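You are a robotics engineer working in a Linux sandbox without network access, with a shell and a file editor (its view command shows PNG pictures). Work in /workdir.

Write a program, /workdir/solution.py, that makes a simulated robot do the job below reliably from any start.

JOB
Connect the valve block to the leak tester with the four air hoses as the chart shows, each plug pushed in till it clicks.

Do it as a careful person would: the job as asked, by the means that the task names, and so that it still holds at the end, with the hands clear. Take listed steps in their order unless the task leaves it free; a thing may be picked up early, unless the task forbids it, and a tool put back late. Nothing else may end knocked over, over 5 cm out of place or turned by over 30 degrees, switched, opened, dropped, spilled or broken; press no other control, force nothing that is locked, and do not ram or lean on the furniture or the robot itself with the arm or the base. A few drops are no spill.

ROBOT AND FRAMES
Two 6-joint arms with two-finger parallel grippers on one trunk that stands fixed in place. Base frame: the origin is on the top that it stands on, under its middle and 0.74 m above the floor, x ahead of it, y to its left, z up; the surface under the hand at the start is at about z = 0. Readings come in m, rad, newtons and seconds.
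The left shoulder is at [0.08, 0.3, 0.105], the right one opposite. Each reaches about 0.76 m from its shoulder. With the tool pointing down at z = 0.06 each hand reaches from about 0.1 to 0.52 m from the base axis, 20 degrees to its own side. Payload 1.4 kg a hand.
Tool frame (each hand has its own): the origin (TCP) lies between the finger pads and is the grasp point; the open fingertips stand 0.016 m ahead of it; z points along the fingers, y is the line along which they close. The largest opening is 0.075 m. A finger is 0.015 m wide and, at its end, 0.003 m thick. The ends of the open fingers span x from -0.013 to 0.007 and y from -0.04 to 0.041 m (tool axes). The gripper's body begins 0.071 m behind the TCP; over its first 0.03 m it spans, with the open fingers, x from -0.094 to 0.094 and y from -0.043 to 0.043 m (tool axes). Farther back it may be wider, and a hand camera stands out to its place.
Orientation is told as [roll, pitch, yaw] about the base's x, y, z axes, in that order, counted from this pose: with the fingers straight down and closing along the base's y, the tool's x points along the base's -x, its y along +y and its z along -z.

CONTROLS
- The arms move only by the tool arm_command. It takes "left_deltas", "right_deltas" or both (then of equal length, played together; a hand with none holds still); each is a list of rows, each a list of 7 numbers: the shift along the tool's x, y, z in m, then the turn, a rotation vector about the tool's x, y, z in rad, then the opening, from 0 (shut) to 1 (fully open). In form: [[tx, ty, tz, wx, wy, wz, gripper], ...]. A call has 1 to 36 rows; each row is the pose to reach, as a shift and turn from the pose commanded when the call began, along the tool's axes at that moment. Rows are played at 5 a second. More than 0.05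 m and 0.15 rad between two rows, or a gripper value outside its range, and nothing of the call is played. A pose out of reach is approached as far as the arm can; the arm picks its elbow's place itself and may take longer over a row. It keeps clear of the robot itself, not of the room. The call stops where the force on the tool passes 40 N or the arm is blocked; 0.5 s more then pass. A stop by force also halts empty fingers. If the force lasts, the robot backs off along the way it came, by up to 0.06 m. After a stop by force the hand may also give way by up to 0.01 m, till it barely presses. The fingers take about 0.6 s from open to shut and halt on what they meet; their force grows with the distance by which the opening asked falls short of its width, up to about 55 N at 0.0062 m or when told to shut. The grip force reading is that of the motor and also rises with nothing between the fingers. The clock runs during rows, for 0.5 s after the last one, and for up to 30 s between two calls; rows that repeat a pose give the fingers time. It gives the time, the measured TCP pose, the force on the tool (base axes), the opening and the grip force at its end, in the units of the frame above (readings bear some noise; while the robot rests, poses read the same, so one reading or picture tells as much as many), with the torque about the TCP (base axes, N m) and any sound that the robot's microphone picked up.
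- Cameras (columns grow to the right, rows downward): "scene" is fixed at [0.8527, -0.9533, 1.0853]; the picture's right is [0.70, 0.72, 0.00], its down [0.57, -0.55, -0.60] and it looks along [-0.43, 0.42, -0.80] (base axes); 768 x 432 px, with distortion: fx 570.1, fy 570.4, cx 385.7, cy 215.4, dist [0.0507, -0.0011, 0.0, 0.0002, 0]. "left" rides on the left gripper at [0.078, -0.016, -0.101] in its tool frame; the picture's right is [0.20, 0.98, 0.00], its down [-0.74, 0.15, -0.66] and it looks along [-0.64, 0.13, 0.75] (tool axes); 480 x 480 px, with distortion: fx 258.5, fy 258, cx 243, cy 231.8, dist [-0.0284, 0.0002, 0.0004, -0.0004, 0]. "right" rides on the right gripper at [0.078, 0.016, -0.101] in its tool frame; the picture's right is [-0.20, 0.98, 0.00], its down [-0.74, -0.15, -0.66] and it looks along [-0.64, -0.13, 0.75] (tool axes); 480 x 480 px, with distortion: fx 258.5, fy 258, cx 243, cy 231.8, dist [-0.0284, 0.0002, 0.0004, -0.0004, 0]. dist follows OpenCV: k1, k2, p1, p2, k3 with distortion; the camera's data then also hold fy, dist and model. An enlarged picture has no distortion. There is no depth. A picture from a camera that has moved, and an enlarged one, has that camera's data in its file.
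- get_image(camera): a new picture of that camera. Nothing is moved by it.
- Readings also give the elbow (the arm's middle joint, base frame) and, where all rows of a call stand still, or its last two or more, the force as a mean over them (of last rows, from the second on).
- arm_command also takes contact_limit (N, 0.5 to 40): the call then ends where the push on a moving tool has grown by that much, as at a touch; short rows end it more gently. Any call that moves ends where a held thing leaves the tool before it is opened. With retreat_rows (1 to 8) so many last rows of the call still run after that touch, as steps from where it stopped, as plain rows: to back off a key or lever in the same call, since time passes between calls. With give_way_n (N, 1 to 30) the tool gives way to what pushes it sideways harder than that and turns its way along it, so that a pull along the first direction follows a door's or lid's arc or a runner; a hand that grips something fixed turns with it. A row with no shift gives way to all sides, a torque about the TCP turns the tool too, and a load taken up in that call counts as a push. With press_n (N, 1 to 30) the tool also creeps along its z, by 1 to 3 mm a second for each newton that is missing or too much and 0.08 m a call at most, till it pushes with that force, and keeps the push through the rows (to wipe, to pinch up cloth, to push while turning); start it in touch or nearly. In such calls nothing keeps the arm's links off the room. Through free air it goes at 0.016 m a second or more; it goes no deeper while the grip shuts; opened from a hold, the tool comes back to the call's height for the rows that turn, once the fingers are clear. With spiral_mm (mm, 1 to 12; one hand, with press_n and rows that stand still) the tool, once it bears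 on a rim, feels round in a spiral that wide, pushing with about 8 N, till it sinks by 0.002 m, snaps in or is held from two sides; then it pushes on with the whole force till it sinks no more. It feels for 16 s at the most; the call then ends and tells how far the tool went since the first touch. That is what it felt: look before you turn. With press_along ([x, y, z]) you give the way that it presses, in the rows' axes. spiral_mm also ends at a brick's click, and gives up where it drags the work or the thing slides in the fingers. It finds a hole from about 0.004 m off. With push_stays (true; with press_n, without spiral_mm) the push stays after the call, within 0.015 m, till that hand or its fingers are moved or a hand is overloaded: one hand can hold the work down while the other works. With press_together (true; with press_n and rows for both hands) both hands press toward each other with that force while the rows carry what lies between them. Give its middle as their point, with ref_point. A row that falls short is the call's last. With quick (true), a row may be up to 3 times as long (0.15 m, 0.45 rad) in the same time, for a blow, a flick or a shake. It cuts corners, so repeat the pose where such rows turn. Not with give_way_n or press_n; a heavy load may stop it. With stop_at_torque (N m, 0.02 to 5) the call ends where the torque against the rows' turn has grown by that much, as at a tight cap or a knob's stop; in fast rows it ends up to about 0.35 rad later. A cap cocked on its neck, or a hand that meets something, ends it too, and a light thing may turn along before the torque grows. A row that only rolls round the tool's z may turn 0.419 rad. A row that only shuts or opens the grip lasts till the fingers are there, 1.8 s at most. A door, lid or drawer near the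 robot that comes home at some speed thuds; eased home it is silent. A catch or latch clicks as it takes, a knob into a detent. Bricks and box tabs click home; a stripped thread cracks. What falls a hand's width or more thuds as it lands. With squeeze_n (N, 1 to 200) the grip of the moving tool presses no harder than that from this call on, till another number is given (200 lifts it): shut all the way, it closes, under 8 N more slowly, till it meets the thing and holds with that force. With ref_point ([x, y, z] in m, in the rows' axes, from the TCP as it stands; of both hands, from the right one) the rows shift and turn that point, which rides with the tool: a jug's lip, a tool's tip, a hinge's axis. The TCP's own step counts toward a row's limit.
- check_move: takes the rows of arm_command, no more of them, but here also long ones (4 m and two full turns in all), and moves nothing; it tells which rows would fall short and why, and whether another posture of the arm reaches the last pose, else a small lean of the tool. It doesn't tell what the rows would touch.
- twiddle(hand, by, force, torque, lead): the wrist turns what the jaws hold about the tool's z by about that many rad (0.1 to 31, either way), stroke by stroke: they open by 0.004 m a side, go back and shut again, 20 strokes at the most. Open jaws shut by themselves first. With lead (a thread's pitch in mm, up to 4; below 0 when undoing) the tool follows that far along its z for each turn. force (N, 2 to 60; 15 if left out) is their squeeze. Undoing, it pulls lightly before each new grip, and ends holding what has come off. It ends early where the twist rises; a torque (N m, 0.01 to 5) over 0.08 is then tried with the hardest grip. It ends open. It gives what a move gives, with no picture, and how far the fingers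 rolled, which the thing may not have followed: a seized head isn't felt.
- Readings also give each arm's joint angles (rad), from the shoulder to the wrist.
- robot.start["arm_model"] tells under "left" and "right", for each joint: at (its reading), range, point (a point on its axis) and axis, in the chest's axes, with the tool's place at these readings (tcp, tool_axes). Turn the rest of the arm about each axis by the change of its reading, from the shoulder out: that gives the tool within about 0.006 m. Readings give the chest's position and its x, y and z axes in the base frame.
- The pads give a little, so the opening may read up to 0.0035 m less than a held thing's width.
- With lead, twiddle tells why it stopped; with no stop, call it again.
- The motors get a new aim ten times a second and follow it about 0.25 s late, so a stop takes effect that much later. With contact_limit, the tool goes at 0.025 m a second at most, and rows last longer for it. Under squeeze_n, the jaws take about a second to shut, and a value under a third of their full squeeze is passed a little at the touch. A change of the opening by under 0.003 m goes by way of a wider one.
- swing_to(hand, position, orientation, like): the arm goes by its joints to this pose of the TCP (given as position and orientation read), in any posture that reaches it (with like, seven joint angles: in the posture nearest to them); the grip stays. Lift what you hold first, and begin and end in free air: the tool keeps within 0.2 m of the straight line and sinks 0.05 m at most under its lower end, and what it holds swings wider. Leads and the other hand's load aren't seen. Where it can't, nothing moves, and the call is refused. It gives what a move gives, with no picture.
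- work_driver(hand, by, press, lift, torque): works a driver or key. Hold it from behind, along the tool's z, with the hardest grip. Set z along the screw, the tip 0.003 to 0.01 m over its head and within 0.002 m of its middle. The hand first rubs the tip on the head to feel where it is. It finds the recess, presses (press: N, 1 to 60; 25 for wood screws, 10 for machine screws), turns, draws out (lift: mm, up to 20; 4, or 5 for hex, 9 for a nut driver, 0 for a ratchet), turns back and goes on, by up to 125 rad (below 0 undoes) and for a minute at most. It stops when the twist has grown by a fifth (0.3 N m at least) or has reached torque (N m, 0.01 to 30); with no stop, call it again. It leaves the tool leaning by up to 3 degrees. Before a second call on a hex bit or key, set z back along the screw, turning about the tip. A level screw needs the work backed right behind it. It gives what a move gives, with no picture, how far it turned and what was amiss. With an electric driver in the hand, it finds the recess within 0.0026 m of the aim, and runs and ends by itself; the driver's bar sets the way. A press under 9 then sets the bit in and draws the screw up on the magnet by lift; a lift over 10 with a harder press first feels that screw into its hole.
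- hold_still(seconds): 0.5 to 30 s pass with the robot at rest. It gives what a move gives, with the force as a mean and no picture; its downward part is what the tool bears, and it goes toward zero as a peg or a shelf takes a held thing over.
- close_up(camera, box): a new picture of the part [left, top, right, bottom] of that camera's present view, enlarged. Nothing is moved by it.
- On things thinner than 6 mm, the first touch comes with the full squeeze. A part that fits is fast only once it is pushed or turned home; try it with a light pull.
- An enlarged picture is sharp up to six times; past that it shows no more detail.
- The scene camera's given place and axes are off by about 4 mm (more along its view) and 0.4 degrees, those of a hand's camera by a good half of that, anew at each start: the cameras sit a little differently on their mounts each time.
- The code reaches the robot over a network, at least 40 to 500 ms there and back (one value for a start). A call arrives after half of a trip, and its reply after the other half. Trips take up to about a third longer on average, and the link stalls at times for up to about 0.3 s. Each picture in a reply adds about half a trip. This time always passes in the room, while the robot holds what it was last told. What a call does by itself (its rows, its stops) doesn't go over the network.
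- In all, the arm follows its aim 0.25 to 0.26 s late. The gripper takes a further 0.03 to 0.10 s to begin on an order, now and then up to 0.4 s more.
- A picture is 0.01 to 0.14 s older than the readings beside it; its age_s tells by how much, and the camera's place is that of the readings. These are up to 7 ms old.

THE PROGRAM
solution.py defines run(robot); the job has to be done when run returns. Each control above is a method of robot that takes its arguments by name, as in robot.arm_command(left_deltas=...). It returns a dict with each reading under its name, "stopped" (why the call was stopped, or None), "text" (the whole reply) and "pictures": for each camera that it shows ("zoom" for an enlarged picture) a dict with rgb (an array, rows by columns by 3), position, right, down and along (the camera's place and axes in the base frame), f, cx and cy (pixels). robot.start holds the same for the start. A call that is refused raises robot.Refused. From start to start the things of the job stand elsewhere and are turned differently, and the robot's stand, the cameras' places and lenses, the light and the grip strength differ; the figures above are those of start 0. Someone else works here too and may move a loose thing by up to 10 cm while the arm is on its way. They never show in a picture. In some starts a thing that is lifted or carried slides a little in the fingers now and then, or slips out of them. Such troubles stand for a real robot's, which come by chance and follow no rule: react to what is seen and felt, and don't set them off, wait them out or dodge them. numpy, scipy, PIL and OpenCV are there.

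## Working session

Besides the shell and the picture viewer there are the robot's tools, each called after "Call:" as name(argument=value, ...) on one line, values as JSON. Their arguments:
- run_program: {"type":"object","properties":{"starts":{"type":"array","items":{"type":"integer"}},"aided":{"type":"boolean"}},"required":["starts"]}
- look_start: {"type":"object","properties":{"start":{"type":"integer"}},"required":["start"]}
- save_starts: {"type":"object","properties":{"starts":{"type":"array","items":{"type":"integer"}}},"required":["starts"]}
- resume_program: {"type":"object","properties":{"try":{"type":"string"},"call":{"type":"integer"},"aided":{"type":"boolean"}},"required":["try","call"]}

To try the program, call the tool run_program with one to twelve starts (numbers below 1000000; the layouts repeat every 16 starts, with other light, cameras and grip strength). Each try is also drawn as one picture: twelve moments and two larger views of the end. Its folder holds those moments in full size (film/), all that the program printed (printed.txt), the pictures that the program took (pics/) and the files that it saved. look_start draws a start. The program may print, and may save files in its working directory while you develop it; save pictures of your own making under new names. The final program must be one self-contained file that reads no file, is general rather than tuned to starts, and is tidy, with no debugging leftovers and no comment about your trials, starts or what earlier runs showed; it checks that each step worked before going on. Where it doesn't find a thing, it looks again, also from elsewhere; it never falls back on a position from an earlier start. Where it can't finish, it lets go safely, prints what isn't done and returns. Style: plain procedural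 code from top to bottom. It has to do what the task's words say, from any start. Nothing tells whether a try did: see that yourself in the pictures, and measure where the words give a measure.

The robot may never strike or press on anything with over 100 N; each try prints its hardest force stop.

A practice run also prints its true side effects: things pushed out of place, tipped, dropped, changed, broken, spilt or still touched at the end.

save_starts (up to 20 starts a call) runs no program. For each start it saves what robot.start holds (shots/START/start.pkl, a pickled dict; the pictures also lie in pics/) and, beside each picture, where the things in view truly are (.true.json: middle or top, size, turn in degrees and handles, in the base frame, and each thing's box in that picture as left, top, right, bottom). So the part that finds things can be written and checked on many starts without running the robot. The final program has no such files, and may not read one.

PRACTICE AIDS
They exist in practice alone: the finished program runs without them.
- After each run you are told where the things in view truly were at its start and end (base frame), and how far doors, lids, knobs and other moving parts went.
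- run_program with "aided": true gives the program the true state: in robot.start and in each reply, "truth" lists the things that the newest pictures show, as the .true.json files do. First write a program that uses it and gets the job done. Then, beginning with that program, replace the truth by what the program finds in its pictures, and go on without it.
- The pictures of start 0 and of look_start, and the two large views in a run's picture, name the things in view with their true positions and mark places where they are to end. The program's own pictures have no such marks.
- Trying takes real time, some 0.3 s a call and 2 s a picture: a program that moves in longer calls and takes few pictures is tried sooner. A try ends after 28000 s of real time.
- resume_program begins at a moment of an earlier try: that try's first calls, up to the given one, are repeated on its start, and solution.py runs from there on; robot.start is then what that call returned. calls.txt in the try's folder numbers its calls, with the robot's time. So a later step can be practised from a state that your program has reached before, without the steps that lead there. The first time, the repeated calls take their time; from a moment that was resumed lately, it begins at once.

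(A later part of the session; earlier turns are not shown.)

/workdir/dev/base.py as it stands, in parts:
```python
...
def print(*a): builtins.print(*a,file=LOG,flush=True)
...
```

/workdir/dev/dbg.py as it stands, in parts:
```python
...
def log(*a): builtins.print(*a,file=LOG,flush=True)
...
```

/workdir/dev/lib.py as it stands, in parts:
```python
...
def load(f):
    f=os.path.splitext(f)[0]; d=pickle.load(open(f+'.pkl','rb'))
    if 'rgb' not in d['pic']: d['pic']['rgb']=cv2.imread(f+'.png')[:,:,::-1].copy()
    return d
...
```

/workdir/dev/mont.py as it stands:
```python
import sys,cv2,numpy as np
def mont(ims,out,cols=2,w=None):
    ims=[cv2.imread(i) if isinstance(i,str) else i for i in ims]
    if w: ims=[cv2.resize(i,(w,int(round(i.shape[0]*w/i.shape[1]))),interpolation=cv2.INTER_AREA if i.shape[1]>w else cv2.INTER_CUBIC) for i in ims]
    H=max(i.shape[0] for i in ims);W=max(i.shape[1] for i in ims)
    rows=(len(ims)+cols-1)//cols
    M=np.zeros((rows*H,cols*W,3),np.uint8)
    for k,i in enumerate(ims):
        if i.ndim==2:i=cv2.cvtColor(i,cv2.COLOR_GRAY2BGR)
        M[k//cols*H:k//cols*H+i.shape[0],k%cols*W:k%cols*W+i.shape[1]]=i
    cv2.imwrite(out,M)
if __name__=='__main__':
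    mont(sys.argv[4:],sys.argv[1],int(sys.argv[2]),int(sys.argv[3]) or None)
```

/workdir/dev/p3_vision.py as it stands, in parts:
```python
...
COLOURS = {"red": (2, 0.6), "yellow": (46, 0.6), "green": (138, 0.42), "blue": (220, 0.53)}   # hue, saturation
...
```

Call:
run_program(starts=[90,122,85,92,95,80,81,82,94,83,88,91], aided=true)

```text
start 90: the program ran to its end; ended at 796 s after 527 calls; force stops 0; side effects: none; picture: runs/030_start90/film.png
truly, at the start (base frame, m): blue air hose middle [0.377, -0.304, 0.007]; blue hose plug middle [0.333, -0.606, 0.009], turned -15.0 degrees; blue hose plug middle [0.325, -0.006, 0.008], turned -158.0 degrees; red air hose middle [0.51, -0.355, 0.005]; red hose plug middle [0.464, -0.657, 0.008], turned 173.0 degrees; red hose plug middle [0.542, -0.048, 0.008], turned 179.0 degrees; yellow air hose middle [0.487, -0.433, 0.007]; yellow hose plug middle [0.525, -0.734, 0.008], turned -172.0 degrees; yellow hose plug middle [0.373, -0.16, 0.008], turned 45.0 degrees; green air hose middle [0.44, -0.183, 0.005]; green hose plug middle [0.342, -0.469, 0.008], turned -45.0 degrees; green hose plug middle [0.472, 0.123, 0.008], turned -180.0 degrees; hose chart middle [0.008, -0.667, 0.133], turned 91.0 degrees
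truly, at the end (base frame, m): blue air hose middle [0.455, -0.301, 0.023]; blue hose plug middle [0.325, -0.484, 0.044], turned -88.0 degrees; blue hose plug middle [0.325, -0.162, 0.045], turned -89.0 degrees; red air hose middle [0.467, -0.3, 0.028]; red hose plug middle [0.325, -0.438, 0.045], turned 90.0 degrees; red hose plug middle [0.325, -0.254, 0.045], turned 60.0 degrees; yellow air hose middle [0.474, -0.255, 0.023]; yellow hose plug middle [0.325, -0.392, 0.044], turned 92.0 degrees; yellow hose plug middle [0.325, -0.116, 0.045], turned 89.0 degrees; green air hose middle [0.478, -0.254, 0.03]; green hose plug middle [0.325, -0.346, 0.045], turned 90.0 degrees; green hose plug middle [0.325, -0.208, 0.045], turned 90.0 degrees; hose chart middle [0.008, -0.667, 0.133], turned 91.0 degrees
All four hoses are connected.

start 122: the program ran to its end; ended at 654 s after 522 calls; force stops 0; side effects: none; picture: runs/030_start122/film.png
truly, at the start (base frame, m): blue air hose middle [0.377, -0.304, 0.007]; blue hose plug middle [0.333, -0.606, 0.009], turned -15.0 degrees; blue hose plug middle [0.325, -0.006, 0.008], turned -158.0 degrees; red air hose middle [0.51, -0.355, 0.005]; red hose plug middle [0.464, -0.657, 0.008], turned 173.0 degrees; red hose plug middle [0.542, -0.048, 0.008], turned 179.0 degrees; yellow air hose middle [0.487, -0.433, 0.007]; yellow hose plug middle [0.525, -0.734, 0.008], turned -172.0 degrees; yellow hose plug middle [0.373, -0.16, 0.008], turned 45.0 degrees; green air hose middle [0.44, -0.183, 0.005]; green hose plug middle [0.342, -0.469, 0.008], turned -45.0 degrees; green hose plug middle [0.472, 0.123, 0.008], turned -180.0 degrees; hose chart middle [0.008, -0.667, 0.133], turned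 91.0 degrees
truly, at the end (base frame, m): blue air hose middle [0.45, -0.302, 0.04]; blue hose plug middle [0.325, -0.484, 0.045], turned -89.0 degrees; blue hose plug middle [0.325, -0.162, 0.045], turned -90.0 degrees; red air hose middle [0.437, -0.28, 0.035]; red hose plug middle [0.325, -0.438, 0.044], turned 82.0 degrees; red hose plug middle [0.325, -0.254, 0.045], turned -92.0 degrees; yellow air hose middle [0.426, -0.257, 0.023]; yellow hose plug middle [0.325, -0.392, 0.046], turned -89.0 degrees; yellow hose plug middle [0.325, -0.116, 0.045], turned -89.0 degrees; green air hose middle [0.447, -0.207, 0.021]; green hose plug middle [0.325, -0.346, 0.045], turned -88.0 degrees; green hose plug middle [0.325, -0.208, 0.045], turned -89.0 degrees; hose chart middle [0.008, -0.667, 0.133], turned 91.0 degrees
All four hoses are connected.

start 85: the program ran to its end; ended at 526 s after 466 calls; force stops 0; side effects: none; picture: runs/030_start85/film.png
truly, at the start (base frame, m): blue air hose middle [0.35, -0.232, 0.004]; blue hose plug middle [0.341, -0.542, 0.008], turned -178.0 degrees; red air hose middle [0.58, -0.381, 0.004]; red hose plug middle [0.589, -0.691, 0.008], turned -177.0 degrees; red hose plug middle [0.573, -0.071, 0.008], turned -176.0 degrees; yellow air hose middle [0.391, -0.301, 0.004]; yellow hose plug middle [0.35, -0.608, 0.008], turned 176.0 degrees; yellow hose plug middle [0.431, 0.007, 0.008], turned 176.0 degrees; green air hose middle [0.479, -0.324, 0.004]; green hose plug middle [0.466, -0.633, 0.008], turned -178.0 degrees; green hose plug middle [0.492, -0.014, 0.008], turned -177.0 degrees
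truly, at the end (base frame, m): blue air hose middle [0.383, -0.277, 0.02]; blue hose plug middle [0.325, -0.484, 0.045], turned 104.0 degrees; blue hose plug middle [0.325, -0.162, 0.045], turned 91.0 degrees; red air hose middle [0.478, -0.332, 0.027]; red hose plug middle [0.325, -0.438, 0.045], turned -90.0 degrees; red hose plug middle [0.325, -0.254, 0.045], turned -90.0 degrees; yellow air hose middle [0.475, -0.264, 0.022]; yellow hose plug middle [0.325, -0.392, 0.045], turned 90.0 degrees; yellow hose plug middle [0.325, -0.117, 0.045], turned 87.0 degrees; green air hose middle [0.483, -0.274, 0.024]; green hose plug middle [0.325, -0.346, 0.045], turned -91.0 degrees; green hose plug middle [0.325, -0.208, 0.045], turned -89.0 degrees
All four hoses are connected.

start 92: the program ran to its end; ended at 736 s after 470 calls; force stops 0; side effects: red hose a on the floor; red hose b on the floor; picture: runs/030_start92/film.png
truly, at the start (base frame, m): blue air hose middle [0.408, -0.361, 0.004]; blue hose plug middle [0.448, -0.662, 0.008], turned -178.0 degrees; blue hose plug middle [0.356, -0.06, 0.008], turned -174.0 degrees; red air hose middle [0.485, -0.367, 0.005]; red hose plug middle [0.484, -0.676, 0.008], turned -176.0 degrees; red hose plug middle [0.509, -0.059, 0.008], turned 87.0 degrees; yellow air hose middle [0.418, -0.288, 0.005]; yellow hose plug middle [0.389, -0.593, 0.008], turned -34.0 degrees; yellow hose plug middle [0.405, 0.016, 0.008], turned -154.0 degrees; green air hose middle [0.487, -0.172, 0.004]; green hose plug middle [0.527, -0.474, 0.008], turned -175.0 degrees; green hose plug middle [0.441, 0.129, 0.008], turned -175.0 degrees; hose chart middle [0.08, -0.63, 0.133], turned 94.0 degrees
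truly, at the end (base frame, m): blue air hose middle [0.466, -0.322, 0.02]; blue hose plug middle [0.325, -0.484, 0.045], turned -88.0 degrees; blue hose plug middle [0.325, -0.162, 0.045], turned -93.0 degrees; red air hose middle [0.657, -0.264, -0.736]; red hose plug middle [0.716, -0.066, -0.732], turned 131.0 degrees; yellow air hose middle [0.471, -0.28, 0.022]; yellow hose plug middle [0.325, -0.392, 0.045], turned 90.0 degrees; yellow hose plug middle [0.325, -0.116, 0.045], turned 89.0 degrees; green air hose middle [0.482, -0.287, 0.023]; green hose plug middle [0.325, -0.346, 0.045], turned -92.0 degrees; green hose plug middle [0.325, -0.208, 0.045], turned -89.0 degrees; hose chart middle [0.08, -0.63, 0.133], turned 94.0 degrees
Not done: the red hose is not fast in port 1 of the tester.
Not done: the red hose is not fast in port VENT of the valve.

start 95: the program ran to its end; ended at 667 s after 627 calls; force stops 0; side effects: none; picture: runs/030_start95/film.png
truly, at the start (base frame, m): blue air hose middle [0.415, -0.319, 0.004]; blue hose plug middle [0.391, -0.628, 0.008], turned -169.0 degrees; blue hose plug middle [0.464, -0.013, 0.008], turned -175.0 degrees; red air hose middle [0.521, -0.429, 0.004]; red hose plug middle [0.596, -0.729, 0.008], turned -155.0 degrees; red hose plug middle [0.451, -0.127, 0.008], turned -83.0 degrees; yellow air hose middle [0.36, -0.4, 0.004]; yellow hose plug middle [0.379, -0.708, 0.008], turned -179.0 degrees; yellow hose plug middle [0.34, -0.09, 0.008], turned -174.0 degrees; green air hose middle [0.53, -0.332, 0.005]; green hose plug middle [0.502, -0.638, 0.008], turned 77.0 degrees; green hose plug middle [0.511, -0.024, 0.008], turned -9.0 degrees; hose chart middle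 [0.018, -0.683, 0.133], turned 76.0 degrees
truly, at the end (base frame, m): blue air hose middle [0.468, -0.311, 0.023]; blue hose plug middle [0.325, -0.484, 0.045], turned 91.0 degrees; blue hose plug middle [0.325, -0.162, 0.045], turned 90.0 degrees; red air hose middle [0.477, -0.32, 0.024]; red hose plug middle [0.325, -0.438, 0.045], turned -91.0 degrees; red hose plug middle [0.325, -0.254, 0.045], turned 89.0 degrees; yellow air hose middle [0.462, -0.273, 0.024]; yellow hose plug middle [0.325, -0.392, 0.045], turned 89.0 degrees; yellow hose plug middle [0.325, -0.116, 0.045], turned 91.0 degrees; green air hose middle [0.482, -0.29, 0.024]; green hose plug middle [0.325, -0.346, 0.045], turned 92.0 degrees; green hose plug middle [0.325, -0.208, 0.045], turned 90.0 degrees
All four hoses are connected.

start 80: the program ran to its end; ended at 572 s after 497 calls; force stops 0; side effects: none; picture: runs/030_start80/film.png
truly, at the start (base frame, m): blue air hose middle [0.467, -0.223, 0.004]; blue hose plug middle [0.424, -0.528, 0.008], turned 178.0 degrees; blue hose plug middle [0.462, 0.086, 0.008], turned -157.0 degrees; red air hose middle [0.433, -0.186, 0.005]; red hose plug middle [0.512, -0.483, 0.008], turned 41.0 degrees; red hose plug middle [0.392, 0.119, 0.008], turned -171.0 degrees; yellow air hose middle [0.335, -0.406, 0.004]; yellow hose plug middle [0.319, -0.715, 0.008], turned -179.0 degrees; yellow hose plug middle [0.35, -0.096, 0.008], turned -180.0 degrees; green air hose middle [0.529, -0.272, 0.004]; green hose plug middle [0.52, -0.582, 0.008], turned -165.0 degrees; green hose plug middle [0.535, 0.038, 0.008], turned -164.0 degrees; hose chart middle [0.072, -0.74, 0.133], turned 83.0 degrees
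truly, at the end (base frame, m): blue air hose middle [0.468, -0.32, 0.021]; blue hose plug middle [0.325, -0.484, 0.045], turned -90.0 degrees; blue hose plug middle [0.325, -0.162, 0.045], turned 90.0 degrees; red air hose middle [0.479, -0.327, 0.024]; red hose plug middle [0.325, -0.438, 0.045], turned -91.0 degrees; red hose plug middle [0.325, -0.254, 0.045], turned -88.0 degrees; yellow air hose middle [0.467, -0.285, 0.022]; yellow hose plug middle [0.325, -0.392, 0.045], turned 90.0 degrees; yellow hose plug middle [0.325, -0.116, 0.045], turned 89.0 degrees; green air hose middle [0.482, -0.281, 0.024]; green hose plug middle [0.325, -0.346, 0.045], turned -92.0 degrees; green hose plug middle [0.325, -0.208, 0.045], turned -87.0 degrees
All four hoses are connected.

start 81: the program ran to its end; ended at 506 s after 430 calls; force stops 0; side effects: none; picture: runs/030_start81/film.png
truly, at the start (base frame, m): blue air hose middle [0.379, -0.203, 0.004]; blue hose plug middle [0.369, -0.513, 0.008], turned -179.0 degrees; blue hose plug middle [0.391, 0.106, 0.008], turned -177.0 degrees; red air hose middle [0.485, -0.396, 0.005]; red hose plug middle [0.47, -0.703, 0.008], turned -9.0 degrees; red hose plug middle [0.537, -0.092, 0.008], turned -176.0 degrees; yellow air hose middle [0.414, -0.318, 0.004]; yellow hose plug middle [0.412, -0.627, 0.008], turned -164.0 degrees; yellow hose plug middle [0.467, -0.015, 0.008], turned 71.0 degrees; green air hose middle [0.488, -0.28, 0.004]; green hose plug middle [0.534, -0.586, 0.008], turned -173.0 degrees; green hose plug middle [0.444, 0.025, 0.008], turned -77.0 degrees; hose chart middle [-0.016, -0.663, 0.133], turned 85.0 degrees
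truly, at the end (base frame, m): blue air hose middle [0.468, -0.323, 0.02]; blue hose plug middle [0.325, -0.484, 0.045], turned -90.0 degrees; blue hose plug middle [0.325, -0.162, 0.045], turned 91.0 degrees; red air hose middle [0.478, -0.339, 0.022]; red hose plug middle [0.325, -0.438, 0.045], turned 89.0 degrees; red hose plug middle [0.325, -0.254, 0.045], turned -86.0 degrees; yellow air hose middle [0.471, -0.275, 0.024]; yellow hose plug middle [0.325, -0.392, 0.045], turned 90.0 degrees; yellow hose plug middle [0.325, -0.116, 0.045], turned 89.0 degrees; green air hose middle [0.482, -0.291, 0.023]; green hose plug middle [0.325, -0.346, 0.045], turned 94.0 degrees; green hose plug middle [0.325, -0.208, 0.045], turned 89.0 degrees; hose chart middle [-0.016, -0.663, 0.133], turned 85.0 degrees
All four hoses are connected.

start 82: the program ran to its end; ended at 584 s after 431 calls; force stops 0; side effects: none; picture: runs/030_start82/film.png
truly, at the start (base frame, m): blue air hose middle [0.472, -0.346, 0.004]; blue hose plug middle [0.46, -0.655, 0.008], turned -176.0 degrees; blue hose plug middle [0.472, -0.037, 0.008], turned 178.0 degrees; red air hose middle [0.503, -0.198, 0.005]; red hose plug middle [0.424, -0.498, 0.008], turned 139.0 degrees; red hose plug middle [0.53, 0.108, 0.008], turned -165.0 degrees; yellow air hose middle [0.381, -0.268, 0.004]; yellow hose plug middle [0.398, -0.577, 0.008], turned -173.0 degrees; yellow hose plug middle [0.362, 0.042, 0.008], turned -173.0 degrees; green air hose middle [0.535, -0.135, 0.005]; green hose plug middle [0.579, -0.438, 0.008], turned -171.0 degrees; green hose plug middle [0.418, 0.148, 0.008], turned 19.0 degrees; hose chart middle [-0.011, -0.711, 0.133],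 turned 94.0 degrees
truly, at the end (base frame, m): blue air hose middle [0.467, -0.324, 0.02]; blue hose plug middle [0.325, -0.484, 0.045], turned -91.0 degrees; blue hose plug middle [0.325, -0.162, 0.045], turned 90.0 degrees; red air hose middle [0.477, -0.327, 0.026]; red hose plug middle [0.325, -0.438, 0.045], turned -92.0 degrees; red hose plug middle [0.325, -0.254, 0.045], turned -89.0 degrees; yellow air hose middle [0.47, -0.278, 0.023]; yellow hose plug middle [0.325, -0.392, 0.045], turned 90.0 degrees; yellow hose plug middle [0.325, -0.116, 0.045], turned 88.0 degrees; green air hose middle [0.481, -0.296, 0.03]; green hose plug middle [0.325, -0.346, 0.045], turned 92.0 degrees; green hose plug middle [0.325, -0.208, 0.045], turned 90.0 degrees
All four hoses are connected.

start 94: the program ran to its end; ended at 641 s after 430 calls; force stops 0; side effects: none; picture: runs/030_start94/film.png
truly, at the start (base frame, m): blue air hose middle [0.45, -0.304, 0.004]; blue hose plug middle [0.448, -0.614, 0.008], turned -168.0 degrees; blue hose plug middle [0.464, 0.006, 0.008], turned -173.0 degrees; red air hose middle [0.483, -0.442, 0.004]; red hose plug middle [0.47, -0.752, 0.008], turned -164.0 degrees; red hose plug middle [0.485, -0.131, 0.008], turned -170.0 degrees; yellow air hose middle [0.352, -0.274, 0.004]; yellow hose plug middle [0.327, -0.581, 0.008], turned 174.0 degrees; yellow hose plug middle [0.349, 0.036, 0.008], turned -173.0 degrees; green air hose middle [0.512, -0.252, 0.004]; green hose plug middle [0.522, -0.562, 0.008], turned -174.0 degrees; green hose plug middle [0.501, 0.058, 0.008], turned -172.0 degrees; hose chart middle [0.014, -0.717, 0.133], turned 103.0 degrees
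truly, at the end (base frame, m): blue air hose middle [0.457, -0.342, 0.021]; blue hose plug middle [0.325, -0.484, 0.045], turned 89.0 degrees; blue hose plug middle [0.325, -0.162, 0.045], turned 91.0 degrees; red air hose middle [0.474, -0.337, 0.024]; red hose plug middle [0.325, -0.438, 0.045], turned 91.0 degrees; red hose plug middle [0.325, -0.254, 0.045], turned -83.0 degrees; yellow air hose middle [0.469, -0.284, 0.024]; yellow hose plug middle [0.325, -0.392, 0.045], turned 90.0 degrees; yellow hose plug middle [0.325, -0.116, 0.045], turned 88.0 degrees; green air hose middle [0.478, -0.289, 0.026]; green hose plug middle [0.325, -0.346, 0.045], turned 92.0 degrees; green hose plug middle [0.325, -0.208, 0.045], turned 89.0 degrees
All four hoses are connected.

start 83: the program ran to its end; ended at 757 s after 568 calls; force stops 0; side effects: none; picture: runs/030_start83/film.png
truly, at the start (base frame, m): blue air hose middle [0.338, -0.187, 0.004]; blue hose plug middle [0.345, -0.497, 0.008], turned -175.0 degrees; blue hose plug middle [0.332, 0.123, 0.008], turned -173.0 degrees; red air hose middle [0.446, -0.253, 0.005]; red hose plug middle [0.431, -0.561, 0.008], turned -18.0 degrees; red hose plug middle [0.439, 0.056, 0.008], turned -172.0 degrees; yellow air hose middle [0.438, -0.323, 0.007]; yellow hose plug middle [0.48, -0.629, 0.008], turned 6.0 degrees; yellow hose plug middle [0.376, -0.02, 0.008], turned -165.0 degrees; green air hose middle [0.493, -0.167, 0.004]; green hose plug middle [0.504, -0.477, 0.008], turned -174.0 degrees; green hose plug middle [0.481, 0.143, 0.008], turned -172.0 degrees; hose chart middle [0.06, -0.682, 0.133], turned 99.0 degrees
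truly, at the end (base frame, m): blue air hose middle [0.463, -0.307, 0.021]; blue hose plug middle [0.325, -0.484, 0.045], turned 93.0 degrees; blue hose plug middle [0.325, -0.162, 0.045], turned 90.0 degrees; red air hose middle [0.467, -0.301, 0.023]; red hose plug middle [0.325, -0.438, 0.045], turned -91.0 degrees; red hose plug middle [0.325, -0.254, 0.045], turned -90.0 degrees; yellow air hose middle [0.452, -0.288, 0.021]; yellow hose plug middle [0.325, -0.392, 0.045], turned -89.0 degrees; yellow hose plug middle [0.325, -0.116, 0.045], turned -91.0 degrees; green air hose middle [0.481, -0.293, 0.023]; green hose plug middle [0.325, -0.346, 0.045], turned -93.0 degrees; green hose plug middle [0.325, -0.208, 0.045], turned -88.0 degrees; hose chart middle [0.06, -0.682, 0.133], turned 99.0 degrees
All four hoses are connected.

start 88: the program ran to its end; ended at 641 s after 485 calls; force stops 0; side effects: none; picture: runs/030_start88/film.png
truly, at the start (base frame, m): blue air hose middle [0.459, -0.336, 0.005]; blue hose plug middle [0.483, -0.644, 0.008], turned -145.0 degrees; blue hose plug middle [0.465, -0.029, 0.008], turned -179.0 degrees; red air hose middle [0.489, -0.4, 0.005]; red hose plug middle [0.444, -0.705, 0.008], turned 174.0 degrees; red hose plug middle [0.562, -0.101, 0.008], turned -14.0 degrees; yellow air hose middle [0.394, -0.303, 0.004]; yellow hose plug middle [0.388, -0.613, 0.008], turned -177.0 degrees; yellow hose plug middle [0.398, 0.007, 0.008], turned -178.0 degrees; green air hose middle [0.448, -0.338, 0.007]; green hose plug middle [0.427, -0.647, 0.008], turned -3.0 degrees; green hose plug middle [0.502, -0.038, 0.008], turned 150.0 degrees; hose chart middle [-0.009, -0.639, 0.133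], turned 79.0 degrees
truly, at the end (base frame, m): blue air hose middle [0.468, -0.323, 0.022]; blue hose plug middle [0.325, -0.484, 0.045], turned 91.0 degrees; blue hose plug middle [0.325, -0.162, 0.045], turned 90.0 degrees; red air hose middle [0.477, -0.33, 0.026]; red hose plug middle [0.325, -0.438, 0.045], turned -90.0 degrees; red hose plug middle [0.325, -0.254, 0.045], turned -89.0 degrees; yellow air hose middle [0.475, -0.247, 0.026]; yellow hose plug middle [0.325, -0.392, 0.045], turned 89.0 degrees; yellow hose plug middle [0.325, -0.116, 0.045], turned 90.0 degrees; green air hose middle [0.479, -0.289, 0.023]; green hose plug middle [0.325, -0.346, 0.045], turned -91.0 degrees; green hose plug middle [0.325, -0.208, 0.045], turned 90.0 degrees; hose chart middle [-0.009, -0.639, 0.133], turned 79.0 degrees
All four hoses are connected.

start 91: the program ran to its end; ended at 539 s after 434 calls; force stops 0; side effects: none; picture: runs/030_start91/film.png
truly, at the start (base frame, m): blue air hose middle [0.411, -0.335, 0.005]; blue hose plug middle [0.332, -0.632, 0.008], turned 72.0 degrees; red air hose middle [0.504, -0.195, 0.004]; red hose plug middle [0.437, -0.495, 0.008], turned -166.0 degrees; red hose plug middle [0.582, 0.102, 0.008], turned -175.0 degrees; yellow air hose middle [0.365, -0.447, 0.004]; yellow hose plug middle [0.36, -0.757, 0.008], turned -180.0 degrees; yellow hose plug middle [0.37, -0.136, 0.008], turned -172.0 degrees; green air hose middle [0.53, -0.273, 0.005]; green hose plug middle [0.484, -0.578, 0.008], turned -175.0 degrees; green hose plug middle [0.521, 0.035, 0.008], turned 67.0 degrees
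truly, at the end (base frame, m): blue air hose middle [0.467, -0.333, 0.021]; blue hose plug middle [0.325, -0.484, 0.045], turned -91.0 degrees; blue hose plug middle [0.325, -0.162, 0.045], turned 90.0 degrees; red air hose middle [0.476, -0.316, 0.025]; red hose plug middle [0.325, -0.438, 0.045], turned -94.0 degrees; red hose plug middle [0.325, -0.254, 0.045], turned -88.0 degrees; yellow air hose middle [0.471, -0.278, 0.022]; yellow hose plug middle [0.325, -0.392, 0.045], turned -91.0 degrees; yellow hose plug middle [0.325, -0.116, 0.045], turned -90.0 degrees; green air hose middle [0.483, -0.277, 0.023]; green hose plug middle [0.325, -0.346, 0.045], turned -92.0 degrees; green hose plug middle [0.325, -0.208, 0.045], turned -90.0 degrees
All four hoses are connected.
```

```bash
cd /workdir/dev; ./st.sh 030_start92 | cut -c1-150; python3 top.py 030_start92 1 2 3 4 5 6
```

```text
== 030_start92
 1 v4 g in r c0.17 (529,-468,268) b00 [268 3 -5]>-12 g P OK t=90 =58
 2 t2 g plug l c0.01 (427,137,101) b00 [101 0 0]>282,76,140,0,0 g OK t=127 =78
 3 t2 g in r c0.20 (284,80,141) b00 [141 3 10]>17 g P OK t=191 =128
 4 t1 r haul r c1.04 (603,-349,15) b02 [186 -30 -5]>468,-229,263,-30,0 g {heard: thud, thud]} OK t=231 =148
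 5 t4 y in l c0.24 (409,17,103) b00 [98 3 10]>-29 g P OK t=288 =191
 6 v3 y in r c0.07 (383,-600,244) b00 [244 3 -5]>-12 g P OK t=344 =235
 7 t3 b plug r c0.32 (361,-59,88) b00 [268 0 -10]>276,36,320,0,0 g OK t=386 =258
 8 t3 b in r c0.01 (276,43,129) b00 [129 3 0]>17 g P OK t=442 =301
 9 v1 b in r c0.80 (400,-642,249) b00 [244 3 -15]>-12 g P OK t=497 =345
```

View /workdir/view/a.png

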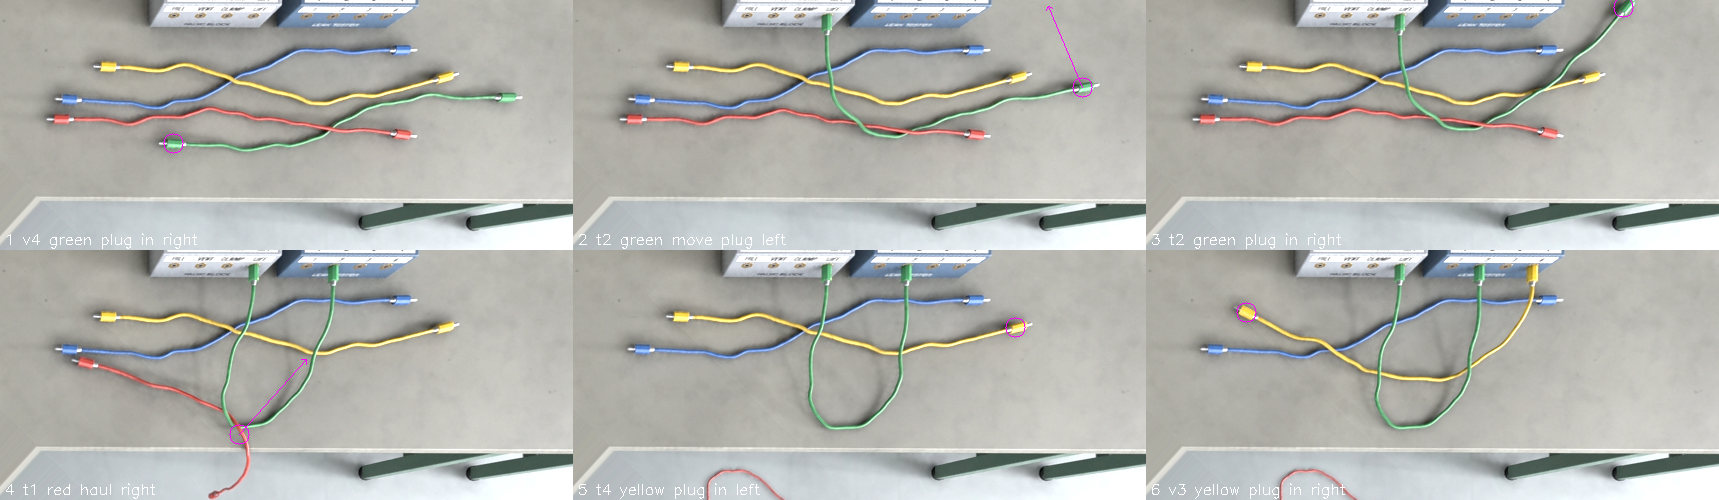

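```bash
cd /workdir/dev && ./step.sh 030_start92 4 2 | sed 's/ dq .*//' | head -40; cat > t58.py <<'E'
from lib import *
import re
# how the ends of other hoses move when a loop is closed
MID={'red':-346,'green':-277,'blue':-323,'yellow':-254}
for run in sorted(os.listdir('../runs')):
    if run[:3] not in('016','018','019','020','025','030'): continue
    S=[];pics=[];sv=''
    for l in open('../runs/%s/log.txt'%run):
        m=re.match(r'\s+#(\d+) pic (\S+_s) ',l)
        if m: pics.append(m.group(2))
        if l.startswith('survey scene'): sv=l
        if l.startswith(('plan_step ((','final')): S.append((pics[-1],l,sv))
    D=[pickle.load(open('../runs/%s/%s.pkl'%(run,p),'rb')) for p,_,_ in S]
    for k in range(len(S)-1):
        a,b=D[k],D[k+1]; A=[c for c in COLOURS if list(a['done'].values()).count(c)==1 and list(b['done'].values()).count(c)==2]
        if not A or not a['truth']: continue
        A=A[0]; rel=dict(re.findall(r'(\w)<(\w+)',S[k][2])); closed=sum(list(a['done'].values()).count(c)==2 for c in COLOURS)
        for B in COLOURS:
            n=list(a['done'].values()).count(B)
            if B==A or n==2: continue
            P,Q=[sorted([np.array(t['centre'])*1000 for t in d['truth'] if t['name']==B+' hose plug' and not 0.035<t['centre'][2]<0.055],key=lambda c:c[1]) for d in (a,b)]
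            if len(P)!=len(Q): 
                if any(q[2]<0 for q in Q): print(run,'?')
                continue
            for p,q in zip(P,Q):
                if (q[0]-p[0]>25 and q[0]>520) or (p[0]>490 and abs(p[1]-MID[A])<300): print('L%d'%(int(run.split('start')[1])%16),run[:3],run[9:],A[0],B[0],'in%d'%n,'loops%d'%closed,'ON' if B[0] in rel.get(A[0],'') else '  ','UNDER' if A[0] in rel.get(B[0],'') else '     ','x%d dy%d -> x%d dy%d z%d'%(p[0],p[1]-MID[A],q[0],q[1]-MID[A],q[2]))
E
python3 t58.py | sort -V
```

```text
plan_step (((tester,0,red),haul),right,cost 1.04 op 0.060,red [602.8,-349.4] 15 deg 0.00 b0.02,R(h,p,r)=[186.0,-30.0,-5.0],-> [467.8,-228.8,45.0] R(h,p,r)=[263.0,-30.0,0.
    #134 t=204.5 (6s) arm_c r n=10 [591.0,-340.8,65.7] F [-4.4,0.5,-1.3] op 0.0599
    travel True
    #135 t=208.0 (4s) arm_c r n=11 [601.7,-350.3,24.0] F [1.7,-0.4,1.4] op 0.0599
      nudge miss [-0.4,-1.5,4.5] [0.1,-0.5,0.3]
    #136 t=208.9 (1s) arm_c r n=1 [599.7,-350.4,18.3] F [0.7,0.2,1.4] op 0.0599
    #137 t=209.9 (2s) arm_c r n=1 [600.9,-350.7,16.0] F [0.9,1.0,1.5] op 0.0599
    #138 t=210.8 (1s) arm_c r n=1 [601.5,-350.8,14.4] F [-0.9,0.0,4.8] op 0.0599
    #139 t=211.9 (2s) arm_c r n=1 [601.9,-349.6,12.0] F [-0.4,1.3,4.2] op 0.0114
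    #140 t=213.0 (3s) arm_c r n=1 [602.3,-348.9,11.5] F [-0.4,0.1,6.5] op 0.0052
  grip_on_bench True 0.0052 dz [0.3,-0.1,-8.0] F [-0.4,0.1,6.5]
 take True
    #141 t=215.0 (6s) arm_c r n=6 [603.1,-349.9,74.4] F [-0.6,0.5,-2.6] op 0.0052
      nudge miss [0.8,-1.0,-7.1] [-0.0,0.6,-0.1]
    #142 t=218.0 (11s) arm_c r n=9 [472.6,-349.7,263.5] F [1.6,0.6,2.5] op 0.0052
    travel True
    #143 t=220.4 (9s) arm_c r n=6 [466.0,-200.8,171.7] F [0.5,-0.4,1.2] op 0.0053
    travel True
    #144 t=223.0 (9s) arm_c r n=9 [466.6,-230.9,55.0] F [-0.2,0.3,1.1] op 0.0053
      nudge miss [-1.2,-2.1,-2.0] [0.0,-0.2,0.1]
    #145 t=224.7 (4s) arm_c r n=4 [468.9,-227.8,48.6] F [0.1,-1.8,0.8] op 0.0053
      nudge miss [1.0,1.0,3.6] [0.2,-0.2,0.2]
    #146 t=225.8 (5s) arm_c r n=1 [469.2,-227.4,48.5] F [-0.9,-0.1,1.7] op 0.0178
 lay_down None
    #147 t=227.4 (6s) arm_c r n=4 [467.6,-226.6,96.3] F [0.2,0.9,-1.7] op 0.0178 [heard: thud,thud]
!!  [heard: thud,thud]
      nudge miss [-1.5,0.8,-2.2] [0.0,0.0,-0.1]
    #148 t=231.0 (6s) arm_c r n=12 [233.8,-292.9,202.6] F [0.5,1.8,1.3] op 0.0178
    travel True
do_step True t=231 real=510 call=148
L0 019 48 r g in0 loops0          x494 dy-36 -> x521 dy-50 z8
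L0 030 80 g r in0 loops0    UNDER x515 dy-187 -> x515 dy-187 z8
L1 019 33 g r in0 loops0          x537 dy197 -> x589 dy187 z8
L1 019 33 g y in0 loops0          x415 dy270 -> x585 dy233 z8
L1 020 49 b g in0 loops1          x534 dy-263 -> x533 dy-262 z8
L1 020 49 r g in0 loops0          x534 dy-240 -> x534 dy-240 z8
L1 030 81 g y in0 loops1 ON UNDER x414 dy270 -> x689 dy106 z-85
L1 030 81 r g in0 loops0    UNDER x534 dy-240 -> x534 dy-240 z8
L3 025 67 r y in0 loops2 ON UNDER x497 dy-263 -> x494 dy-283 z8
L3 030 83 r y in0 loops2 ON UNDER x514 dy-246 -> x510 dy-271 z8
L4 020 52 r g in0 loops0          x504 dy264 -> x545 dy212 z8
L4 025 68 r g in0 loops0          x504 dy264 -> x505 dy256 z8
L5 016 37 b r in1 loops1          x691 dy26 -> x689 dy32 z-266
L5 016 37 g r in1 loops0          x692 dy-31 -> x685 dy2 z-265
L5 016 37 y r in1 loops2          x689 dy-37 -> x689 dy-37 z-266
L5 025 69 g r in0 loops0          x573 dy206 -> x574 dy201 z8
L5 025 69 y r in0 loops1          x574 dy178 -> x574 dy178 z8
L7 025 71 g r in0 loops0          x601 dy283 -> x602 dy282 z8
L8 019 40 g b in0 loops0          x432 dy322 -> x583 dy287 z8
L8 019 40 g b in0 loops0          x492 dy-294 -> x473 dy-319 z8
L8 019 40 g r in0 loops0          x603 dy-142 -> x594 dy-217 z8
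L8 020 56 g b in0 loops1 ON UNDER x461 dy242 -> x685 dy4 z-170
L8 020 56 r g in0 loops0    UNDER x492 dy294 -> x492 dy294 z8
L8 025 72 g b in0 loops2 ON UNDER x462 dy277 -> x606 dy216 z8
L8 025 72 y g in0 loops1    UNDER x502 dy215 -> x503 dy215 z8
L9 025 73 r b in0 loops2 ON UNDER x493 dy336 -> x547 dy317 z8
L10 020 58 g r in0 loops0          x542 dy230 -> x609 dy208 z8
L10 025 74 g r in0 loops0          x542 dy230 -> x683 dy30 z-182
L10 025 74 r b in0 loops1    UNDER x500 dy-232 -> x500 dy-232 z8
L10 025 74 r y in0 loops1    UNDER x669 dy-59 -> x669 dy-54 z-385
L10 030 90 r y in0 loops0 ON UNDER x594 dy-245 -> x629 dy-228 z8
L10 030 90 y g in0 loops1 ON       x476 dy391 -> x535 dy329 z8
L10 030 122 g y in0 loops2 ON UNDER x381 dy322 -> x655 dy236 z-4
L10 030 122 r y in0 loops0 ON UNDER x552 dy-240 -> x323 dy-164 z14
L11 018 43 g b in1 loops1          x512 dy226 -> x511 dy235 z8
L11 019 43 g r in0 loops0          x456 dy-38 -> x556 dy-162 z8
L11 020 59 b r in0 loops1 ON       x680 dy113 -> x680 dy113 z-284
L11 020 59 g r in0 loops0 ON       x514 dy-33 -> x683 dy66 z-282
L11 020 59 y r in0 loops2 ON       x680 dy44 -> x682 dy54 z-364
L12 019 44 g r in0 loops0          x496 dy220 -> x684 dy8 z-193
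L12 019 44 y r in0 loops1          x684 dy-15 -> x684 dy-15 z-193
L12 025 76 r g in0 loops1          x531 dy-127 -> x531 dy-128 z8
L12 025 76 y g in0 loops0          x527 dy-220 -> x530 dy-219 z8
L12 025 76 y r in0 loops0    UNDER x509 dy195 -> x509 dy195 z8
L12 030 92 b r in0 loops2          x716 dy257 -> x716 dy257 z-732
L12 030 92 g r in0 loops0 ON UNDER x506 dy219 -> x684 dy-19 z-255
L12 030 92 y r in0 loops1          x716 dy188 -> x716 dy188 z-732
L13 016 45 g b in1 loops0          x406 dy268 -> x562 dy244 z8
L13 016 45 g r in1 loops0          x691 dy-63 -> x687 dy-25 z-273
L13 018 45 b g in1 loops1          x494 dy242 -> x631 dy158 z7
L13 018 45 r g in1 loops0          x493 dy265 -> x494 dy265 z8
L14 018 46 b g in1 loops1          x686 dy-145 -> x686 dy-145 z-280
L14 018 46 r g in1 loops0          x686 dy-122 -> x686 dy-122 z-280
L14 018 46 y g in1 loops2          x686 dy-214 -> x686 dy-214 z-280
```

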